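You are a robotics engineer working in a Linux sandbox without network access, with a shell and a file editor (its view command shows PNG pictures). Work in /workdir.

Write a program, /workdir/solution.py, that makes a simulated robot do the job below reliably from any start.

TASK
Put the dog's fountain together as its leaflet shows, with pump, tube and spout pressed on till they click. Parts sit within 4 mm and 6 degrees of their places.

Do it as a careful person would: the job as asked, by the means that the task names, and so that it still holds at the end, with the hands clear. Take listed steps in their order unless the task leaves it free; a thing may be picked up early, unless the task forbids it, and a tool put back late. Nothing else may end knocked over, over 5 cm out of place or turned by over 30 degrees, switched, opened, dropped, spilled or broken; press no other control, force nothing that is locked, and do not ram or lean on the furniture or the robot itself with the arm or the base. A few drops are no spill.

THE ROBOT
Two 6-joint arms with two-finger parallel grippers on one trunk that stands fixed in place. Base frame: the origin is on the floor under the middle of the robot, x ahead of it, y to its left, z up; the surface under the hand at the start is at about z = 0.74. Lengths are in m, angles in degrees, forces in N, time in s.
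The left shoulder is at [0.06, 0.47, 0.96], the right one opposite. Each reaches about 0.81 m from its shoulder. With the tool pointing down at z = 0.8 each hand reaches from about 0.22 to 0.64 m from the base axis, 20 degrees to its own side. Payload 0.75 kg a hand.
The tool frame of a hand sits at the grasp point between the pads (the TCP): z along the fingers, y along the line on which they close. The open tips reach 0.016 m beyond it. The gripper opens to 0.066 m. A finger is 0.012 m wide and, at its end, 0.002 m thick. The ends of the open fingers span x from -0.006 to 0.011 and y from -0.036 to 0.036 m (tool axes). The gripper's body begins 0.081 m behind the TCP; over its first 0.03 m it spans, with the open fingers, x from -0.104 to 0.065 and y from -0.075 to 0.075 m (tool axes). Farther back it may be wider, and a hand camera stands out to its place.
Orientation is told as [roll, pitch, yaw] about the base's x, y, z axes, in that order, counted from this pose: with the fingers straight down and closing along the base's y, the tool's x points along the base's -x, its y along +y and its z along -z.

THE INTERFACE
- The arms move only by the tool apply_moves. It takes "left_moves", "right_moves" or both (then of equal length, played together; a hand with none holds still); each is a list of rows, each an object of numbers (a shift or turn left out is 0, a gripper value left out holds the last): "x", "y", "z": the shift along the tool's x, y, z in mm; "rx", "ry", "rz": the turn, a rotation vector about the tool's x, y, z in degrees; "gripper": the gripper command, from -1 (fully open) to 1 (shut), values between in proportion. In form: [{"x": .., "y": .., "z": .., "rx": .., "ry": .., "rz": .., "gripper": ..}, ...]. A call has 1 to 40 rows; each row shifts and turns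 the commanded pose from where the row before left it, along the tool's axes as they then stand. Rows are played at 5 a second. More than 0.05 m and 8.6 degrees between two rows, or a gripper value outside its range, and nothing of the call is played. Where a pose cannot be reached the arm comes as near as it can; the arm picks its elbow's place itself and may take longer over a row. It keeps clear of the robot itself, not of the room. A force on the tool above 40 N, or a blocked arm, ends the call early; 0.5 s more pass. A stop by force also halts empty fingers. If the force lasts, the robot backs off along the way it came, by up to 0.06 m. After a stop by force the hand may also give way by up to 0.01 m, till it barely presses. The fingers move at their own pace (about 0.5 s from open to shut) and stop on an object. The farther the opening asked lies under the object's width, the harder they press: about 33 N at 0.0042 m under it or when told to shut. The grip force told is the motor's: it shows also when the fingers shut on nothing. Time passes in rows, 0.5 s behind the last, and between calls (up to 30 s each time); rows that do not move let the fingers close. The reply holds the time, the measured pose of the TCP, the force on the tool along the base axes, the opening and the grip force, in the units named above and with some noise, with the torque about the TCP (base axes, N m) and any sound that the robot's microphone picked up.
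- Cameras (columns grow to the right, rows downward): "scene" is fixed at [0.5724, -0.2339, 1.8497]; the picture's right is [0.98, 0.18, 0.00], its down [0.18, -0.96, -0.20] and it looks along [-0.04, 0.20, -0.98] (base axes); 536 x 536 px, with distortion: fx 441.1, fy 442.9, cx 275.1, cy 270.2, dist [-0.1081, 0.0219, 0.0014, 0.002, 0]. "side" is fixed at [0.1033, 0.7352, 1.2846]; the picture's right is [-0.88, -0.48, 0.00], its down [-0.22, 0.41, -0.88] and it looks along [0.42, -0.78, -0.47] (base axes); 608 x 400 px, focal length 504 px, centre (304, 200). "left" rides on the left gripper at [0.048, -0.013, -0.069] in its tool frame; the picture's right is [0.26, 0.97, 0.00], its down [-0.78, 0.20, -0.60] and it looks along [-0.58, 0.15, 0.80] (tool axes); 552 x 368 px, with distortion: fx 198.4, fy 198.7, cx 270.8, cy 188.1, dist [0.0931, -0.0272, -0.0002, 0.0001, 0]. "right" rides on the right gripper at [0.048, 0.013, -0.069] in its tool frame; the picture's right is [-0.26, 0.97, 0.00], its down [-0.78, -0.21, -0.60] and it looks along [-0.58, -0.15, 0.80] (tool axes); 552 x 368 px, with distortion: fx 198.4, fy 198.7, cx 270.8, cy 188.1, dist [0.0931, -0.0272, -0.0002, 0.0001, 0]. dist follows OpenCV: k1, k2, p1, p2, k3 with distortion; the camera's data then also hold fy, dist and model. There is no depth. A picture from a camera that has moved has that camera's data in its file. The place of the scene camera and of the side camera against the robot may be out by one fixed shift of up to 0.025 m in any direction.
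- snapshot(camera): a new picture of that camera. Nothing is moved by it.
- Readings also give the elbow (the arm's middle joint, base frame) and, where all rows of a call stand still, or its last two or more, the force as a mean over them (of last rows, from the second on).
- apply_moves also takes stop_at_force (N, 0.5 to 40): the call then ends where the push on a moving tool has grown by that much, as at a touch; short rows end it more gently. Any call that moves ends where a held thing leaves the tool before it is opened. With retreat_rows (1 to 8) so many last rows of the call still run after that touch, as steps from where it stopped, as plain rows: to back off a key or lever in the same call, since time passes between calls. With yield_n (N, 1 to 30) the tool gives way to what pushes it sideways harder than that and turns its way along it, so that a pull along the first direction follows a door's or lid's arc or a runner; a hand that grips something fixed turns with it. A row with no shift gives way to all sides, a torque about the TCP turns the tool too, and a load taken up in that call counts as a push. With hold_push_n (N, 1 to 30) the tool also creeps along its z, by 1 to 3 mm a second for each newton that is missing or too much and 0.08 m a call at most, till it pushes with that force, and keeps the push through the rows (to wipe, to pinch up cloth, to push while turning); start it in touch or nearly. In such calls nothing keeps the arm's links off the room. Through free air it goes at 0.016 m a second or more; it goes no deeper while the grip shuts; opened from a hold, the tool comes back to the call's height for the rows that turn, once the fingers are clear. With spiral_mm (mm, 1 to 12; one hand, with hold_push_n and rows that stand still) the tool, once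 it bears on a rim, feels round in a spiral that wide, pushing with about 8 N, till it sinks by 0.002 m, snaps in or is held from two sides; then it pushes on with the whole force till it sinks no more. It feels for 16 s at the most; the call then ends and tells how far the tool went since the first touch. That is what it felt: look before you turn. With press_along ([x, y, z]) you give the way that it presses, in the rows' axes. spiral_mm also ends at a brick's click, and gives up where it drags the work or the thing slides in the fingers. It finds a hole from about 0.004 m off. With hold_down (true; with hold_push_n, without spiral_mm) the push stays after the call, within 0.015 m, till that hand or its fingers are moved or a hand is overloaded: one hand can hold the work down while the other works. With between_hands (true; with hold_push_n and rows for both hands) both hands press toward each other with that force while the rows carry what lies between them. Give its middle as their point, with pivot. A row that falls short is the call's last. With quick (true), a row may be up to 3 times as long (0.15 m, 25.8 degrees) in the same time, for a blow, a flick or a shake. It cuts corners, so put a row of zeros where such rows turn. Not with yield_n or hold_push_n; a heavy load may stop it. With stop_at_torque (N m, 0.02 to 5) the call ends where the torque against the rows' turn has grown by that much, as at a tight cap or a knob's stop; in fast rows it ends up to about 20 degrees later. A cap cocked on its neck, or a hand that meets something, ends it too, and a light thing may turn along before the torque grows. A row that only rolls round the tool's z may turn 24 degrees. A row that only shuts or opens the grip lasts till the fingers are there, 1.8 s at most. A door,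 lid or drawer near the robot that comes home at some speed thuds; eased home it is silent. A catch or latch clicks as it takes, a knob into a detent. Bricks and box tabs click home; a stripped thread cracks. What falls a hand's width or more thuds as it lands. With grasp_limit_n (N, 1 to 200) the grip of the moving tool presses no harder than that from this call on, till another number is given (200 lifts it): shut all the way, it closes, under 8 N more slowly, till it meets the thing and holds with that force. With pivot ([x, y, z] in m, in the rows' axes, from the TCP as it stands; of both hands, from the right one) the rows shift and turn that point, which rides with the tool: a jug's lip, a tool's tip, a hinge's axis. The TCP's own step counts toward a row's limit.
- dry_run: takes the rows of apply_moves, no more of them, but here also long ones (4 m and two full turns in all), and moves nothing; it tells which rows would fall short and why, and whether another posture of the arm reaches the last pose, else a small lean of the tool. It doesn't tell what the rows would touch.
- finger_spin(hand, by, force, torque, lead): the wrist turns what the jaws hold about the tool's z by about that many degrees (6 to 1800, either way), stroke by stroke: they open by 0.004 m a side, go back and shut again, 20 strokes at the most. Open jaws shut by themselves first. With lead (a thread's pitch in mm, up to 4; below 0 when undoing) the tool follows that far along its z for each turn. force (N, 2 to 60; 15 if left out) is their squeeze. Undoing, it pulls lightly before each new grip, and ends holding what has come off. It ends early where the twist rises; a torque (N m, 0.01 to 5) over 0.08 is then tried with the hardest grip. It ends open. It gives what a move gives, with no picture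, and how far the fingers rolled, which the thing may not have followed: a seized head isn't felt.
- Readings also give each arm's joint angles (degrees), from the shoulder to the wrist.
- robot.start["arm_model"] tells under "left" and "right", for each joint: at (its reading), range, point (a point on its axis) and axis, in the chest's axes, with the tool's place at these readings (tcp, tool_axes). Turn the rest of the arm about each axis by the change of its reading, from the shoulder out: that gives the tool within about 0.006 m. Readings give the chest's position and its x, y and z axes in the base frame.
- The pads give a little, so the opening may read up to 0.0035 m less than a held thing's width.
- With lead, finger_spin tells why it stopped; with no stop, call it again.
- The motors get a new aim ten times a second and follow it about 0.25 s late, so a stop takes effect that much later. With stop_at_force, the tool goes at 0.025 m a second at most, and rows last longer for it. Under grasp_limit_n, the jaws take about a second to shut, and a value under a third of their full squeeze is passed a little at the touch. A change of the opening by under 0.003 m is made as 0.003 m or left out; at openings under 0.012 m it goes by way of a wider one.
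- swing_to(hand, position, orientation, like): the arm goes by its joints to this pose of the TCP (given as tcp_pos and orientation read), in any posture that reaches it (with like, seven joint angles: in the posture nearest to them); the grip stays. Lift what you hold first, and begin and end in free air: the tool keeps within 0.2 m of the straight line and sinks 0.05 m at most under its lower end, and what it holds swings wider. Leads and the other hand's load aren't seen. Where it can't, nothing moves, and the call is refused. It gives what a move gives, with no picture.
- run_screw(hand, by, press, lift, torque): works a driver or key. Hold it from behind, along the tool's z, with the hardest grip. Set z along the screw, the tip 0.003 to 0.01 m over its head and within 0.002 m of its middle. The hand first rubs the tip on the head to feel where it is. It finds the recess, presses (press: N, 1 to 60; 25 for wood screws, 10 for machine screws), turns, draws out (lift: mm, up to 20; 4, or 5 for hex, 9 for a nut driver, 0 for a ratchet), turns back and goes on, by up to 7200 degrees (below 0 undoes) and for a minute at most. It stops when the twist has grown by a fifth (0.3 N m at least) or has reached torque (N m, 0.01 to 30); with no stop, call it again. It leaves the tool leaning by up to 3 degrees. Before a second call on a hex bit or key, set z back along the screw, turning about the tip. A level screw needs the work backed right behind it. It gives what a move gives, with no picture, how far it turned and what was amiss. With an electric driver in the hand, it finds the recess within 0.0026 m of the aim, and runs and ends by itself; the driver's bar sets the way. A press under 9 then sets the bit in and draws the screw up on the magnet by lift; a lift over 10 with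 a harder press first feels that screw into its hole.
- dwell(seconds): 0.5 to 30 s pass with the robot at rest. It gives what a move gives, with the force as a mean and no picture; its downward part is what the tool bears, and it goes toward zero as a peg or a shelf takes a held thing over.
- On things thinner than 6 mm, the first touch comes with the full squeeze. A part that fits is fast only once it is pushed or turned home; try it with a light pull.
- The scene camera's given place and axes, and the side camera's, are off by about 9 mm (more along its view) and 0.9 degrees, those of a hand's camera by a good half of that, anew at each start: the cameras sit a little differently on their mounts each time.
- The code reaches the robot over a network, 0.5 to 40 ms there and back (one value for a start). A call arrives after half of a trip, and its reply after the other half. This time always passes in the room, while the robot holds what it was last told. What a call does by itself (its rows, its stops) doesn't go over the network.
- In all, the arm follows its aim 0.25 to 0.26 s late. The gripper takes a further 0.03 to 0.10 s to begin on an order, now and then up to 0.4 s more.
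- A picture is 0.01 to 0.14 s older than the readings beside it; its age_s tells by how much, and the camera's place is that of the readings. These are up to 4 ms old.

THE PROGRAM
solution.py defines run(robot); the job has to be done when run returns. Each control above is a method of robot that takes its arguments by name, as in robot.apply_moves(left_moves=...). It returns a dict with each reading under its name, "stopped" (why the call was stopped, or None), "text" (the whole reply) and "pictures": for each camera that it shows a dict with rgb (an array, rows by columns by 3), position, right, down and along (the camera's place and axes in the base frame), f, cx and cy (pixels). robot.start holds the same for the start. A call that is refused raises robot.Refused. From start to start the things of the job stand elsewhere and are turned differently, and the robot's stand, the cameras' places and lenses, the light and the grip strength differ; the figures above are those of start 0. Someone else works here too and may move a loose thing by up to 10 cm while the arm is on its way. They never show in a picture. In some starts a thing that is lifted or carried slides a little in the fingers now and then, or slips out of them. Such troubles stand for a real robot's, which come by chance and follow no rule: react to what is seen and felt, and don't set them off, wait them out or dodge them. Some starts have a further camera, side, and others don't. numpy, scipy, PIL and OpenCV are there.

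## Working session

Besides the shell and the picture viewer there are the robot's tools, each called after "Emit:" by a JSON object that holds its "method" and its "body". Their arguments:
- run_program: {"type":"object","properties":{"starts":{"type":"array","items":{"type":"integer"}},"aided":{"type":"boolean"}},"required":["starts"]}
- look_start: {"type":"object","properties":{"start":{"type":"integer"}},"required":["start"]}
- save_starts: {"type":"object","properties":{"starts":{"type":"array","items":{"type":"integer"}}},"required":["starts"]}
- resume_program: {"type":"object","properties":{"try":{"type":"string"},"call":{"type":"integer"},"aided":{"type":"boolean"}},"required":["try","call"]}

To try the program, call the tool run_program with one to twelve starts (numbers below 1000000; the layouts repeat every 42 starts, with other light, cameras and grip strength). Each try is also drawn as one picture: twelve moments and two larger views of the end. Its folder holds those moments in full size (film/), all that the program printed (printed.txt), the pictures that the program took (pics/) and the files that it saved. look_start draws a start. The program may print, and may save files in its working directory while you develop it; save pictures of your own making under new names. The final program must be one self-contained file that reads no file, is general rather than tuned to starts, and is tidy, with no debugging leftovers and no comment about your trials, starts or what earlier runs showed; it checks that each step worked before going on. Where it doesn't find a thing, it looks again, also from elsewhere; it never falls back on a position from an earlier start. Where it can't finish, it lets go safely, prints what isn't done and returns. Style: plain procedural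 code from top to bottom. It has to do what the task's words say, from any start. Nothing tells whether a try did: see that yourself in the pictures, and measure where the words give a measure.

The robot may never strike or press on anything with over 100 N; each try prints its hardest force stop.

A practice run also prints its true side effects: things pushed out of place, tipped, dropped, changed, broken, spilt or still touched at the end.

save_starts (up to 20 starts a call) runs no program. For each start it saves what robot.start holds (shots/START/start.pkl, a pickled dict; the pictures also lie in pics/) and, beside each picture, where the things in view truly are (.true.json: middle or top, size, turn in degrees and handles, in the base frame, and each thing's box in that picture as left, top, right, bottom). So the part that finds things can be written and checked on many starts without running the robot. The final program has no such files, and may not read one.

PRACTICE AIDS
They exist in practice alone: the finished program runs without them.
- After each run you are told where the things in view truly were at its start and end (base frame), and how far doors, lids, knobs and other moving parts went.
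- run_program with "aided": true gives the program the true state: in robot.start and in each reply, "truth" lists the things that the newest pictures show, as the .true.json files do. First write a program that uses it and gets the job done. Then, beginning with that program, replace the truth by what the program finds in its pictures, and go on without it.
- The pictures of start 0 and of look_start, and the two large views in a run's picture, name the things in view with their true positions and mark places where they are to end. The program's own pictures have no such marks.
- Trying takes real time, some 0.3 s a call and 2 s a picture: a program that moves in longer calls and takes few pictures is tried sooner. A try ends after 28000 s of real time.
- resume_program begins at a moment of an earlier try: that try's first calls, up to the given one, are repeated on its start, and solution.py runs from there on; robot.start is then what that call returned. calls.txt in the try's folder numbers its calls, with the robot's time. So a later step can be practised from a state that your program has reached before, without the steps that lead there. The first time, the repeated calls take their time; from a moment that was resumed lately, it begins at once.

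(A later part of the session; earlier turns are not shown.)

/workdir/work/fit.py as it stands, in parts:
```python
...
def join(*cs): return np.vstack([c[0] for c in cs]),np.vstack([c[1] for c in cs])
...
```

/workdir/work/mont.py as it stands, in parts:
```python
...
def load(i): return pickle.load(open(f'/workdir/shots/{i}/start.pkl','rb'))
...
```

Emit:
{"method": "run_program", "body": {"starts": [11], "aided": true}}

```text
start 11: the program crashed; ended at 314 s after 290 calls; force stops 0; side effects: none; picture: runs/021_start11/film.png
truly, at the start (base frame, m): fountain basin middle [0.501, 0.025, 0.787], turned -14.0 degrees; foam ring middle [0.295, 0.035, 0.761], turned -114.0 degrees; filter tray middle [0.499, 0.282, 0.762], turned -173.0 degrees; carbon filter middle [0.34, 0.408, 0.757], turned -171.0 degrees; carbon filter middle [0.298, 0.286, 0.757], turned 13.0 degrees; drinking plate middle [0.518, -0.243, 0.762], turned -15.0 degrees; water pump middle [0.342, 0.143, 0.77], turned 150.0 degrees; riser tube middle [0.322, -0.048, 0.788], turned -91.0 degrees; spout cap middle [0.327, -0.211, 0.763], turned 20.0 degrees; beige work board middle [0.423, 0.036, 0.749], turned -91.0 degrees
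truly, at the end (base frame, m): fountain basin middle [0.475, 0.09, 0.787], turned -13.0 degrees; foam ring middle [0.475, 0.09, 0.772], turned -95.0 degrees; filter tray middle [0.475, 0.091, 0.808], turned 168.0 degrees; carbon filter middle [0.34, 0.408, 0.757], turned -171.0 degrees; carbon filter middle [0.298, 0.286, 0.757], turned 13.0 degrees; drinking plate middle [0.518, -0.243, 0.762], turned -15.0 degrees; water pump middle [0.475, 0.09, 0.776], turned 156.0 degrees; riser tube middle [0.475, 0.09, 0.824], turned -64.0 degrees; spout cap middle [0.327, -0.211, 0.763], turned 20.0 degrees; dog fountain leaflet middle [0.761, -0.069, 0.873], turned -90.0 degrees
p0_head:56: RuntimeWarning: overflow encountered in matmul
p1_arm:115: RuntimeWarning: invalid value encountered in matmul
p1_arm:118: RuntimeWarning: invalid value encountered in matmul
Traceback (most recent call last):
  File "solution.py", line 32, in run
    T=tool(h,foot("carbon",k)+[0,0,0.02],15 if k else 30); pick(h,T); snap(h,'carbon')
                                                           ~~~~^^^^^
  File "/workdir/work/exp.py", line 59, in pick
    set_jaws(h,w); travel(h,raised(T,0.03)); fine(h,raised(T,0.03),across=1.5*MM,height=4*MM); glide(h,T,0.01); fine(h,T); set_jaws(h,0,squeeze); note(h,'grip')
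                                                                                               ~~~~~^^^^^^^^^^
  File "p1_arm", line 162, in glide
  File "p1_arm", line 152, in follow
  File "p1_arm", line 113, in play
ValueError: cannot convert float NaN to integer
```

```bash
cd /workdir; d=$(ls -d runs/* | tail -1); cut -c1-110 $d/log.txt | grep -v settle | tail -n +14; python3 -c "
import pickle; print(' '.join(f'{i}{s[\"tag\"][:4]}' for i,s in enumerate(pickle.load(open('$d/data.pkl','rb'))['shots'])))"
```

```text
grip    #57 l p=[475.3  89.7 781.4] F=[ 1.6 -1.6 -0.2] w=38.5 g=30.2
      truth water pump [475.  90. 777.] 156.0 0 [0.757, 0.797]
   press 6 [ 0.7  0.1 -0.8] [ 2.4 -2.  11.6] w=38.5
   press 9 [ 0.9  0.1 -0.9] [-8.8  6.6 14.3] w=38.5
   press 12 [ 1.   0.1 -0.9] [-0.1 -0.9 17.6] w=38.5
   !! 62 None heard: snap
   press 15 [ 0.4  0.4 -1.8] [ 3.5 -4.1 19.3] w=38.5
      truth fountain basin [475.  90. 787.] -13.0 0 [0.75, 0.825]
      truth water pump [475.  90. 776.] 156.0 0 [0.756, 0.796]
grip    #76 l p=[296.6  32.2 774.8] F=[ 2.7 -5.4 -1.8] w=52.0 g=2.2
grip    #77 l p=[296.7  32.1 775.2] F=[ 3.7 -7.4 -4.5] w=51.3 g=0.9
   !! 79 stopped in row 1 (left hand): the held thing left the tool; the commanded pose is now the measured on
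stop    #79 l p=[296.7  33.3 778.4] F=[-0.5  1.6 -0.9] w=51.3 g=0.6
ring    #94 l p=[474.8  89.7 820.2] F=[-7.6  6.6  0.1] w=51.3 g=1.0
      truth foam ring [473.  91. 807.] -95.0 2 [0.796, 0.819]
0.5513895516125881
   rest 24.24301029627984 17 [-11.7  10.5   3. ]
      truth foam ring [475.  90. 795.] -95.0 1 [0.783, 0.807]
      truth foam ring [474.  90. 772.] -95.0 0 [0.761, 0.783]
grip    #127 l p=[321.1 -46.1 790.4] F=[0.  0.8 4. ] w=14.1 g=29.7
      truth riser tube [322. -48. 788.] -88.0 1 [0.75, 0.826]
tube    #136 l p=[475.1  90.2 849.9] F=[-11.4  10.7  -0.6] w=13.9 g=29.7
      truth water pump [475.  90. 776.] 156.0 0 [0.756, 0.796]
      truth riser tube [475.  90. 846.] -67.0 1 [0.808, 0.884]
0.5552568485765189
   rest 10.351162315812012 12 [-6.3  6.9  5.7]
      truth riser tube [477.  89. 833.] -68.0 1 [0.795, 0.871]
   press 6 [-1.1  1.1  5.8] [ 1.5 -1.2  3. ] w=13.9
   press 9 [-1.4  1.7  2.8] [-7.4  8.   8. ] w=13.9
   press 12 [-1.4  1.5  2.7] [-7.9  6.6 12.8] w=13.9
   press 15 [-1.3  1.6  2.6] [-4.9  4.7 17.5] w=13.9
   press 18 [-1.6  1.8  2.5] [-0.5  1.4 17.5] w=13.9
   press 21 [-3.5  3.4  1.2] [-0.9  0.3 19. ] w=13.9
   !! 156 None heard: snap
   press 24 [-3.8  3.5 -2.5] [-2.5  2.9 18.8] w=13.9
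      truth riser tube [475.  90. 824.] -64.0 0 [0.786, 0.862]
      truth water pump [475.  90. 776.] 156.0 0 [0.756, 0.796]
      truth riser tube [475.  90. 824.] -64.0 0 [0.786, 0.862]
grip    #191 l p=[498.  281.1 775.1] F=[-0.7  0.8 -0.7] w=28.2 g=29.6
      truth filter tray [498. 280. 762.] -173.0 0 [0.75, 0.774]
tray    #199 l p=[474.7  90.6 898.7] F=[-2.4  2.4  0.2] w=28.2 g=30.0
      truth fountain basin [475.  90. 787.] -13.0 0 [0.75, 0.825]
      truth filter tray [476.  89. 886.] 166.0 1 [0.873, 0.9]
      truth riser tube [475.  90. 824.] -64.0 0 [0.786, 0.862]
0.5063032369875202
   rest 25.04392491411689 16 [-3.6  3.2  7.2]
      truth filter tray [476.  89. 833.] 166.0 0 [0.821, 0.845]
      truth fountain basin [475.  90. 787.] -13.0 0 [0.75, 0.825]
      truth filter tray [476.  89. 833.] 166.0 0 [0.821, 0.845]
      truth riser tube [475.  90. 824.] -64.0 0 [0.786, 0.862]
grip    #249 l p=[388.  406.8 847.9] F=[ 4.8 -1.7 -4.2] w=0.0 g=23.9
carbon  #266 l p=[ 524.1   96.2 1030. ] F=[ 1.7 -0.9  4.3] w=0.0 g=23.6
      truth filter tray [476.  89. 833.] 166.0 0 [0.821, 0.845]
      truth carbon filter [340. 408. 757.] -171.0 0 [0.75, 0.765]
      truth carbon filter [298. 286. 757.] 13.0 0 [0.75, 0.765]
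0.5214947158323526
   rest 211.32005204144312 5 [ 4.4 -8.  -2.7]
      truth carbon filter [340. 408. 757.] -171.0 0 [0.75, 0.765]
      truth carbon filter [298. 286. 757.] 13.0 0 [0.75, 0.765]
      truth filter tray [476.  89. 833.] 166.0 0 [0.821, 0.845]
      truth carbon filter [340. 408. 757.] -171.0 0 [0.75, 0.765]
      truth carbon filter [298. 286. 757.] 13.0 0 [0.75, 0.765]
0 1pump 2pump 3pump 4basi 5basi 6basi 7basi 8pump 9pump 10ring 11ring 12ring 13ring 14tube 15tube 16tube 17tube 18tube 19tray 20tray 21tray 22tray 23carb 24carb 25carb 26carb
```

```bash
cd /workdir; ls; ls work work/src; ls runs | tail -30; wc -l work/src/*.py work/*.py
```

```text
pics
runs
shots
solution.py
start0
work
work:
__pycache__
a.png
b.png
basin.pkl
cal_007_start10.pkl
cal_007_start11.pkl
calfit.py
dev.py
exp.py
fit.py
full_exp.py
geo.py
list.txt
m0.png
m12.png
m18.png
m24.png
m6.png
mont.py
o1.txt
plate.pkl
plot.py
poses1.pkl
sheet.py
src
t.py
tray.pkl

work/src:
p0_head.py
p1_arm.py
003_start22
004_start0
005_start0
006_start11
006_start3
007_start10
007_start11
008_start10
009_start10
009_start11
010_start10
011_start10
012_start10
012_start11
012_start12
013_start11
014_start11
015_start11
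016_start11
017_start11
018_start11
019_start11
020_start11
021_start11
   96 work/src/p0_head.py
  251 work/src/p1_arm.py
   40 work/calfit.py
   67 work/dev.py
   65 work/exp.py
  101 work/fit.py
   38 work/full_exp.py
   67 work/geo.py
   14 work/mont.py
   17 work/plot.py
   17 work/sheet.py
   33 work/t.py
  806 total
```

```bash
cd /workdir; cat work/src/p0_head.py work/src/p1_arm.py
```

```text
"""Puts the dog's fountain together: pump, foam ring, tube, tray, two filters, plate and spout.

Lengths are in metres and angles in radians. A pose is a 4 x 4 matrix in the base frame.
"""
from types import SimpleNamespace

import cv2
import numpy as np

DEG = np.pi / 180
MM = 0.001
HANDS = ("left", "right")

# All that the program knows; run() fills it in.
world = SimpleNamespace()


class Trouble(Exception):
    """A step did not work out."""


# ---------------------------------------------------------------- geometry

def turn(vector):
    return cv2.Rodrigues(np.array(vector, float))[0]


def turn_vector(matrix):
    return cv2.Rodrigues(np.ascontiguousarray(matrix))[0].ravel()


def about_x(angle):
    c, s = np.cos(angle), np.sin(angle)
    return np.array([[1, 0, 0], [0, c, -s], [0, s, c]])


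def about_y(angle):
    c, s = np.cos(angle), np.sin(angle)
    return np.array([[c, 0, s], [0, 1, 0], [-s, 0, c]])


def about_z(angle):
    c, s = np.cos(angle), np.sin(angle)
    return np.array([[c, -s, 0], [s, c, 0], [0, 0, 1]])


def pose_of(position, axes=None):
    pose = np.eye(4)
    pose[:3, 3] = position
    if axes is not None:
        pose[:3, :3] = axes
    return pose


def inverse(pose):
    return pose_of(-pose[:3, :3].T @ pose[:3, 3], pose[:3, :3].T)


def apply(pose, points):
    return np.asarray(points) @ pose[:3, :3].T + pose[:3, 3]


def shifted(pose, shift):
    return pose_of(pose[:3, 3] + shift, pose[:3, :3])


def raised(pose, height):
    return shifted(pose, [0, 0, height])


def unit(vectors):
    return vectors / (np.linalg.norm(vectors, axis=-1, keepdims=True) + 1e-12)


def wrap(angle, period=2 * np.pi):
    return (angle + period / 2) % period - period / 2


def yaw_of(pose):
    return np.arctan2(pose[1, 0], pose[0, 0])


def tilt_of(pose):
    return np.arccos(np.clip(pose[2, 2], -1, 1))


def between(first, second, share):
    swing = turn_vector(second[:3, :3] @ first[:3, :3].T)
    return pose_of(first[:3, 3] + share * (second[:3, 3] - first[:3, 3]), turn(share * swing) @ first[:3, :3])


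def gap_between(first, second):
    """Distance and angle from one pose to another."""
    cosine = (np.sum(first[:3, :3] * second[:3, :3]) - 1) / 2
    return np.linalg.norm(first[:3, 3] - second[:3, 3]), np.arccos(np.clip(cosine, -1, 1))


# ---------------------------------------------------------------- the arms

SHOULDER = {"left": np.array([0.06, 0.47, 0.96]), "right": np.array([0.06, -0.47, 0.96])}
UPPER_ARM, FOREARM, HAND_LENGTH = 0.3058, 0.300, 0.1997
REACH = 0.594                                        # from shoulder to wrist, with the elbow still bent
STIFFNESS = np.array([43, 265, 227, 10.4, 37, 10.4])  # of the joints, N m per radian
POINTING_DOWN = np.diag([-1.0, 1.0, -1.0])
OPEN = 0.066
TIP = 0.016                                          # the fingertips reach this far beyond the TCP


def links(hand, q):
    """The tool's pose at the joint angles q, with the axis of each joint and a point on it."""
    waist = about_z(q[0])
    fore = waist @ about_y(q[1] + q[2])
    rolled = fore @ about_z(q[3])
    axes = rolled @ about_y(q[4]) @ about_z(q[5])
    elbow = SHOULDER[hand] + UPPER_ARM * (waist @ about_y(q[1]))[:, 2]
    wrist = elbow + FOREARM * fore[:, 2]
    joint_axes = np.array([waist[:, 2], waist[:, 1], waist[:, 1], fore[:, 2], rolled[:, 1], axes[:, 2]])
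    points = np.array([SHOULDER[hand], SHOULDER[hand], elbow, wrist, wrist, wrist])
    return pose_of(wrist + HAND_LENGTH * axes[:, 2], axes), joint_axes, points


def solve_joints(hand, pose):
    wrist = pose[:3, 3] - HAND_LENGTH * pose[:3, 2] - SHOULDER[hand]
    elbow = np.arccos(np.clip((wrist @ wrist - UPPER_ARM ** 2 - FOREARM ** 2) / (2 * UPPER_ARM * FOREARM), -1, 1))
    waist = np.arctan2(wrist[1], wrist[0])
    shoulder = np.arctan2(np.hypot(wrist[0], wrist[1]), wrist[2])
    shoulder -= np.arctan2(FOREARM * np.sin(elbow), UPPER_ARM + FOREARM * np.cos(elbow))
    rest = (about_z(waist) @ about_y(shoulder + elbow)).T @ pose[:3, :3]
    return np.array([waist, shoulder, elbow, np.arctan2(rest[1, 2], rest[0, 2]),
                     np.arccos(np.clip(rest[2, 2], -1, 1)), np.arctan2(rest[2, 1], -rest[2, 0])])


def tool_pose(hand, q=None):
    """Where the tool truly is, given what has been learnt of the arm's errors."""
    arm = world.arms[hand]
    return shifted(links(hand, (arm.q if q is None else q) + arm.error[:6])[0], arm.error[6:9])


def joints_for(hand, pose):
    """The joint readings at which the tool truly has this pose."""
    error = world.arms[hand].error
    return solve_joints(hand, shifted(pose, -error[6:9])) - error[:6]


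def jacobian(hand, q, point):
    """Shift and turn of a point that rides with the tool, per radian of each joint."""
    error = world.arms[hand].error
    _, axes, points = links(hand, q + error[:6])
    return np.hstack([np.cross(axes, point - error[6:9] - points), axes]).T


def stretch(hand, pose):
    """Distance from the shoulder to the wrist that a pose asks for."""
    q = joints_for(hand, pose)
    if q[2] + world.arms[hand].error[2] > 1e-6:
        return np.sqrt(UPPER_ARM ** 2 + FOREARM ** 2 + 2 * UPPER_ARM * FOREARM * np.cos(q[2]))
    return np.linalg.norm(pose[:3, 3] - HAND_LENGTH * pose[:3, 2] - SHOULDER[hand] - world.arms[hand].error[6:9])


def reachable(hand, pose):
    q = joints_for(hand, pose) / DEG
    return 0.26 < stretch(hand, pose) < REACH and q[1] < 79 and abs(q[3]) < 80 and 12 < q[4] < 120 and abs(q[5]) < 168


def within_reach(hand, pose):
    """The pose, drawn toward the shoulder as far as needed."""
    inward = unit((SHOULDER[hand] - pose[:3, 3] + HAND_LENGTH * pose[:3, 2]) * [1, 1, 0])
    for _ in range(4):
        pose = shifted(pose, inward * max(0, stretch(hand, pose) - REACH))
    return pose


def bearing(hand, point):
    return np.arctan2(point[1] - SHOULDER[hand][1], point[0] - SHOULDER[hand][0])


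def hand_axes(heading, lean=0.0):
    """Tool axes with the jaws closing level and across the heading, the fingers leaning along it."""
    return about_z(heading) @ about_y(-lean) @ POINTING_DOWN


def take_readings(reply):
    for hand, arm in world.arms.items():
        roll, pitch, yaw = np.array(reply[hand + "_orientation"]) * DEG
        axes = about_z(yaw) @ about_y(pitch) @ about_x(roll) @ POINTING_DOWN
        arm.q = solve_joints(hand, pose_of(reply[hand + "_tcp_pos"], axes))
        arm.angles = reply[hand + "_joint angles"]
        arm.width = reply[hand + "_gripper_width"]
        arm.force = np.array(reply.get(hand + "_mean force", reply[hand + "_wrist_force"]))
    world.clicks += any(line.startswith("heard") and ("snap" in line or "click" in line)
                        for line in reply["text"].splitlines())


def leads(hand, q):
    """How far the command has to lead each joint when it turns backward (row 0) or forward (row 1)."""
    upper, fore = np.sin(q[1]), np.sin(q[1] + q[2])
    return world.arms[hand].trim + DEG * np.array([
        [-0.25, -0.25 - 1.55 * upper - 0.76 * fore, -1.15, -0.08, -0.1, -0.3],
        [0.2, 0.1 - 0.62 * upper - 0.1 * fore, -0.12, 0.08, 0.1, 0.3]])


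def play(hand, commands, rest=0, **options):
    """Send joint commands as rows of apply_moves."""
    arm = world.arms[hand]
    rows, last = [], links(hand, arm.command)[0]
    for command in commands:
        first, goal = last, links(hand, command)[0]
        distance, angle = gap_between(first, goal)
        count = int(max(distance / 0.048, angle / (8.3 * DEG))) + 1
        for i in range(count):
            step = inverse(last) @ between(first, goal, (i + 1) / count)
            values = np.r_[step[:3, 3] / MM, turn_vector(step[:3, :3]) / DEG]
            rows.append(dict(zip(("x", "y", "z", "rx", "ry", "rz"), values.tolist())))
            last = last @ step
    rows += [{}] * rest
    for first in range(0, len(rows), 40):
        reply = world.robot.apply_moves(**{hand + "_moves": rows[first:first + 40]}, **options)
        take_readings(reply)
        if reply["stopped"]:
            arm.command = arm.q.copy()
            raise Trouble(f"the {hand} arm was stopped: {reply['stopped']}")
    arm.command = np.array(commands[-1])


def anchor(hand, pose):
    """Swing to a pose in free air; the arm's command is then known exactly."""
    arm = world.arms[hand]
    q = joints_for(hand, pose)
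    read = links(hand, q)[0]
    axes = read[:3, :3] @ POINTING_DOWN
    angles = np.array([np.arctan2(axes[2, 1], axes[2, 2]), -np.arcsin(axes[2, 0]), yaw_of(axes)]) / DEG
    take_readings(world.robot.swing_to(hand=hand, position=read[:3, 3].tolist(), orientation=angles.tolist(),
                                       like=list(arm.angles)))
    arm.command = q


def follow(hand, poses, rest=0):
    """Go through poses, with each joint's command leading by its friction and sag."""
    arm = world.arms[hand]
    commands, last = [], arm.q
    for pose in poses:
        q = joints_for(hand, pose)
        moving = np.abs(q - last) > 0.12 * DEG
        arm.forward = np.where(moving, q > last, arm.forward)
        last = np.where(moving, q, last)
        lead = leads(hand, q)
        commands.append(q + np.where(arm.forward, lead[1], lead[0]))
    play(hand, commands, rest)


def straight(first, second, step=0.03):
    distance, angle = gap_between(first, second)
    count = int(max(distance / step, angle / (6 * DEG))) + 1
    return [between(first, second, (i + 1) / count) for i in range(count)]


def glide(hand, goal, step=0.03):
    follow(hand, [within_reach(hand, pose) for pose in straight(tool_pose(hand), goal, step)])


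def nudge(hand, goal, point, lift=True, free=True):
    """One fine correction of a point on the tool. The wrist has little friction and does the sideways
    part; the shoulder does the height; waist and elbow rest."""
    arm = world.arms[hand]
    now = tool_pose(hand)
    miss = apply(goal, point) - apply(now, point)
    twist = turn_vector(goal[:3, :3] @ now[:3, :3].T)[2]
    rates = jacobian(hand, arm.q, apply(now, point))
    used, rows = ([1, 3, 4, 5], [0, 1, 2, 5]) if lift else ([3, 4, 5], [0, 1, 5])
    wanted = arm.q.copy()
    wanted[used] += np.linalg.solve(rates[rows][:, used], np.r_[miss, 0, 0, twist][rows])
    lead = leads(hand, arm.q)
    command = wanted + lead.mean(0)
    if lift:
        arm.forward[1] = wanted[1] > arm.q[1]
        command[1] = wanted[1] + lead[int(arm.forward[1]), 1]
    # The robot ignores very small changes of its aim; a short roll to and fro makes it take them.
    play(hand, [command + [0, 0, 0, 0, 0, 1.3 * DEG], command])
    if free:
        off = np.clip(wanted - arm.q, -0.6 * DEG, 0.6 * DEG)
        arm.trim[:, 3:] += 0.2 * off[3:]
        arm.trim[int(arm.forward[1]), 1] += 0.4 * off[1] * lift
        arm.trim = np.clip(arm.trim, -DEG, DEG)


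def settle(hand, goal, across=0.7 * MM, height=1.5 * MM, point=(0, 0, 0)):
    """Correct until a point on the tool is where the goal has it."""
    arm = world.arms[hand]
    for attempt in range(12):
        now = tool_pose(hand)
        miss = apply(goal, point) - apply(now, point)
        off = joints_for(hand, goal) - arm.q
        if attempt < 3 and max(abs(off[0]) / 0.4, abs(off[2]) / 0.8) > DEG:
            follow(hand, [goal])
            off = np.clip(joints_for(hand, goal) - arm.q, -DEG, DEG)
            arm.trim[arm.forward[:3].astype(int), [0, 1, 2]] += 0.5 * off[:3]
        elif np.hypot(miss[0], miss[1]) > across or abs(miss[2]) > height:
            nudge(hand, goal, point, lift=abs(miss[2]) > 0.7 * height)
        else:
            return True
    return False


def lower(hand, goal, point, entry, across):
    """Go down to the goal in short steps, lined up before the height `entry` is passed.
    Returns the height above the goal at which the hand came to rest."""
    def miss():
        return apply(tool_pose(hand), point) - apply(goal, point)

    stalls = 0
    for _ in range(60):
        before = miss()
        above = before[2] > entry + 0.7 * MM
        if above and before[2] < entry + 5 * MM and np.hypot(before[0], before[1]) > across and stalls > -6:
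            stalls -= 1
            nudge(hand, raised(goal, before[2]), point, lift=False)
            continue
        step = np.clip((before[2] - entry) / 2, 3.5 * MM, 10 * MM)
        nudge(hand, raised(goal, before[2] - step - 1.5 * MM * max(stalls, 0)), point, free=before[2] - step > entry)
        if before[2] - miss()[2] > 1.0 * MM:
            stalls = min(stalls, 0)
        elif not above or stalls >= 0:
            stalls = max(stalls, 0) + 1
        if stalls >= 2 + above or miss()[2] < -4 * MM:
            break
    return miss()[2]


def bear_down(hand, goal, point, force, rest=1):
    """Push straight down through a point on the tool, wherever its height has come to be."""
    arm = world.arms[hand]
    now = apply(tool_pose(hand), point)
    q = joints_for(hand, raised(goal, now[2] - apply(goal, point)[2]))
    q[[0, 2]] = arm.q[[0, 2]]
    rates = jacobian(hand, q, apply(tool_pose(hand, q), point))
    miss = np.r_[apply(goal, point)[:2], now[2]] - apply(tool_pose(hand, q), point)
    q[[1, 3, 4]] += np.linalg.solve(rates[:3, [1, 3, 4]], miss)
    lead = leads(hand, q)
    command = q + lead.mean(0) - force * rates[2] / STIFFNESS
    command[1] += (lead[1, 1] - lead[0, 1]) / 2
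    play(hand, [command], rest)


def set_jaws(hand, width, squeeze=200):
    row = {"gripper": float(np.clip(1 - 2 * width / OPEN, -1, 1))}
    take_readings(world.robot.apply_moves(**{hand + "_moves": [row]}, grasp_limit_n=squeeze))
```

```bash
cd /workdir; cat work/exp.py; cat solution.py; cat work/sheet.py
```

```text
# experiment helpers: known calibration + truth
import sys, pickle
for f in ('p0_head','p1_arm'): exec(compile(open(f'/workdir/work/src/{f}.py').read(),f,'exec'))
np.set_printoptions(precision=1,suppress=True,linewidth=200)
CAL={(10,'right'):((1.1,0.2,-0.3,-3.7,1.4,-2.1),(3.9,1.7,-1.3)),(10,'left'):((-1.7,0.4,-0.6,3.6,-1.0,1.9),(-2.2,2.2,0)),
     (11,'right'):((0.2,0,0,-2.8,3.8,3.1),(11.1,6.9,-0.5)),(11,'left'):((0.1,0.1,-0.3,-0.9,-0.7,-1.5),(-2.5,2.6,0))}
W=world
def out(*a):
    with open('log.txt','a') as f: print(*a,file=f)
class Proxy:
    def __init__(s,r): s.r=r; s.start=r.start; s.Refused=r.Refused; s.n=0
    def __getattr__(s,n):
        def f(**k):
            o=getattr(s.r,n)(**k); s.n+=1
            if n!='snapshot':
                W.r=o; extra=[l for l in o['text'].split('\n') if l and not l.startswith(('left','right','chest','time_s','truth'))]
                if extra or o['stopped']: out('   !!',s.n,o['stopped'],' '.join(extra)[:300])
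            return o
        return f
def begin(robot,n):
    W.robot=Proxy(robot); W.r=robot.start; W.truth=robot.start.get('truth'); W.shots=[]; W.clicks=0
    W.arms={h:SimpleNamespace(error=np.r_[np.array(CAL[n,h][0])*DEG,np.array(CAL[n,h][1])*MM,np.zeros(6)],trim=np.zeros((2,6)),forward=np.ones(6,bool)) for h in HANDS}
    take_readings(robot.start)
    for h in HANDS: anchor(h,raised(tool_pose(h),0.01))
def thing(n,k=0): return [t for t in W.truth if n in t['name']][k]
def foot(n,k=0):
    t=thing(n,k); return np.array([t['centre'][0],t['centre'][1],t['foot_top_z'][0]])
def note(h,tag):
    r=W.r; a=W.arms[h]
    out(f"{tag:7s} #{W.robot.n} {h[0]} p={tool_pose(h)[:3,3]*1000} F={a.force} w={a.width*1000:.1f} g={r[h+'_grip_force']}")
def snap(c,tag=''):
    o=W.robot.snapshot(camera=c); p=o['pictures'][c]
    if 'truth' in o:
        for t in o['truth']:
            if 'filter'!=t['name'].split()[-1]: W.truth=[t if u['name']==t['name'] else u for u in W.truth]
        W.now=o['truth']
    W.shots.append(dict(tag=tag,cam=c,pic=p,r={k:v for k,v in W.r.items() if k!='pictures'},truth=o.get('truth'),true={h:tool_pose(h) for h in HANDS}))
def tell(*names):
    for t in W.now:
        if any(n in t['name'] for n in names): out('      truth',t['name'],np.array(t['centre'])*1000,t['yaw'],t['tilt'],t['foot_top_z'])
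def save(): pickle.dump(dict(shots=W.shots,truth=W.truth),open('data.pkl','wb'))
def tool(h,p,tilt=0,spin=0,az=None): return pose_of(p,hand_axes((bearing(h,p) if az is None else az*DEG)+spin*DEG,tilt*DEG))
def swing(h,T):
    A=tool_pose(h); a=W.arms[h].q; b=joints_for(h,within_reach(h,T)); n=int(max(gap_between(A,T)[0]/0.035,np.abs(b-a).max()/(6*DEG)))+1
    follow(h,[within_reach(h,pose_of(A[:3,3]+(T[:3,3]-A[:3,3])*(i+1)/n,tool_pose(h,a+(b-a)*(i+1)/n)[:3,:3])) for i in range(n)])
def travel(h,T,z=0.94):
    for i in range(3):
        try: return travel1(h,T,z)
        except Trouble: note(h,'stop')
def travel1(h,T,z):
    A=tool_pose(h)
    if A[2,3]<z-0.005: glide(h,raised(A,z-A[2,3]))
    swing(h,raised(T,max(0,z-T[2,3])))
    if T[2,3]<z: glide(h,T)
def park(h): travel(h,tool(h,[0.32,0.42*(1 if h=='left' else -1),1.0]))
def fine(h,T,**k):
    n=W.robot.n; ok=settle(h,T,**k); N=tool_pose(h); out('   settle',ok,W.robot.n-n,(N[:3,3]-T[:3,3])*1000,round(gap_between(N,T)[1]/DEG,1),(W.arms[h].trim[:,:3]/DEG).ravel())
def pick(h,T,squeeze=200,w=OPEN):
    set_jaws(h,w); travel(h,raised(T,0.03)); fine(h,raised(T,0.03),across=1.5*MM,height=4*MM); glide(h,T,0.01); fine(h,T); set_jaws(h,0,squeeze); note(h,'grip')
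def press(h,G,pt,forces):
    c=W.clicks
    for F in forces:
        bear_down(h,G,pt,F); e=apply(tool_pose(h),pt)-apply(G,pt); out(f'   press {F}',e*1000,W.arms[h].force,f'w={W.arms[h].width*1000:.1f}')
        if W.clicks>c: break
    bear_down(h,G,pt,0)
import sys; sys.path.insert(0,'/workdir/work')
from exp import *
pt=np.zeros(3)
def put(h,n,G,z0,forces,w,*names,pt=pt,hover=0.012):
    travel(h,raised(G,z0+hover),0.96); fine(h,raised(G,z0+hover),point=pt); snap(h,n); note(h,n); tell(n,*names); out(stretch(h,raised(G,z0+hover)))
    k=W.robot.n; z=lower(h,G,pt,z0,0.8*MM); out('   rest',z*1000,W.robot.n-k,W.arms[h].force); snap(h,n); tell(n)
    if forces: press(h,G,pt,forces); snap(h,n); tell(n)
    set_jaws(h,w); glide(h,raised(G,0.08)); snap(h,n); tell(n,*names)
F=range(6,40,3)
def run(robot):
    begin(robot,11)
    try:
        park('left'); park('right'); snap('scene')
        B=foot('basin'); h='left'; byaw=thing('basin')['yaw']
        pick(h,tool(h,foot('pump')+[0,0,0.025],18)); put(h,'pump',tool(h,B+[0,0,0.031],18),0.006,(),0.055)
        T=tool(h,B+about_z(byaw*DEG)@[0,0.073,0.07],12,az=byaw); pick(h,T,w=0.035); snap(h,'basin'); tell('basin')
        glide(h,raised(T,0.015),0.005); snap(h,'basin'); tell('basin'); note(h,'lifted')
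        T=shifted(T,[-0.02,0.068,0]); glide(h,raised(T,0.015),0.01); snap(h,'basin'); tell('basin'); glide(h,T,0.005); set_jaws(h,0.035); glide(h,raised(T,0.06)); snap(h,'basin'); tell('basin')
        B=foot('basin'); byaw=thing('basin')['yaw']; t=0
        T=tool(h,foot('pump')+[0,0,0.025],t); pick(h,T); snap(h,'pump'); tell('pump'); press(h,T,pt,F); set_jaws(h,0.055); glide(h,raised(T,0.08)); snap(h,'pump'); tell('pump','basin')
        T=tool(h,foot('ring')+[0,0,0.022],5); set_jaws(h,OPEN); travel(h,raised(T,0.03)); glide(h,T,0.01); fine(h,T); set_jaws(h,0.0525); note(h,'grip'); take_readings(W.robot.dwell(seconds=2)); note(h,'grip'); snap(h,'ring')
        put(h,'ring',tool(h,B+[0,0,0.033],5),0.025,(),OPEN)
        t=5
        T=tool(h,foot('tube')+[0,0,0.04],t); pick(h,T,w=0.05); snap(h,'tube'); tell('tube')
        put(h,'tube',tool(h,B+[0,0,0.076],t),0.011,F,0.04,'pump',pt=apply(inverse(T),foot('tube')))
        def turned(h,n,z,t):
            P=foot(n); need=wrap((byaw-thing(n)['yaw'])*DEG-bearing(h,B)+bearing(h,P),np.pi)/DEG
            pick(h,tool(h,P+[0,0,z],t,-need/2),w=0.05); snap(h,n); tell(n); return need/2
        s=turned(h,'tray',0.025,22)
        put(h,'tray',tool(h,B+[0,0,0.07],22,s),0.068,(),0.05,'tube','basin')
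        for k in (0,1):
            T=tool(h,foot("carbon",k)+[0,0,0.02],15 if k else 30); pick(h,T); snap(h,'carbon')
            P=B+about_z(byaw*DEG)@[0.056*(1-2*k),0,0.07]
            put(h,'carbon',tool(h,P,15 if k else 30,az=byaw-15),0.006,(),0.062,'tray',hover=0.025)
        park(h); h='right'
        s=turned(h,'plate',0.029,40)
        put(h,'plate',tool(h,B+[0,0,0.095],40,s),0.047,(),0.05,'tube','basin')
        T=tool(h,foot('cap')+[0,0,0.022],40); pick(h,T); snap(h,'cap'); tell('cap')
        put(h,'cap',tool(h,B+[0,0,0.122],40),0.013,F,0.06,'tube','basin',pt=apply(inverse(T),foot('cap')))
        park(h)
    finally: save()
import pickle, sys, numpy as np, cv2
from PIL import Image
def sheet(ims,path,cols=3,labels=None,size=None):
    size=size or (ims[0].shape[1],ims[0].shape[0])
    ims=[cv2.resize(np.ascontiguousarray(i),size,interpolation=cv2.INTER_CUBIC) for i in ims]
    for k,i in enumerate(ims): cv2.putText(i,str(labels[k] if labels else k),(4,16),0,0.55,(255,0,255),2)
    while len(ims)%cols: ims.append(np.zeros_like(ims[0]))
    Image.fromarray(np.vstack([np.hstack(ims[i:i+cols]) for i in range(0,len(ims),cols)])).save(path)
if __name__=='__main__':
    d=pickle.load(open(sys.argv[1]+'/data.pkl','rb'))
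    idx=eval(sys.argv[2]); cols=int(sys.argv[3]) if len(sys.argv)>3 else 3
    crop=eval(sys.argv[4]) if len(sys.argv)>4 else None
    z=float(sys.argv[5]) if len(sys.argv)>5 else 1
    idx=[i for i in idx if i<len(d['shots'])]
    ims=[d['shots'][i]['pic']['rgb'] for i in idx]
    if crop: ims=[i[crop[1]:crop[3],crop[0]:crop[2]] for i in ims]
    sheet(ims,'/workdir/work/a.png',cols,[f"{i} {d['shots'][i]['tag']}" for i in idx],(int(ims[0].shape[1]*z),int(ims[0].shape[0]*z)))
```

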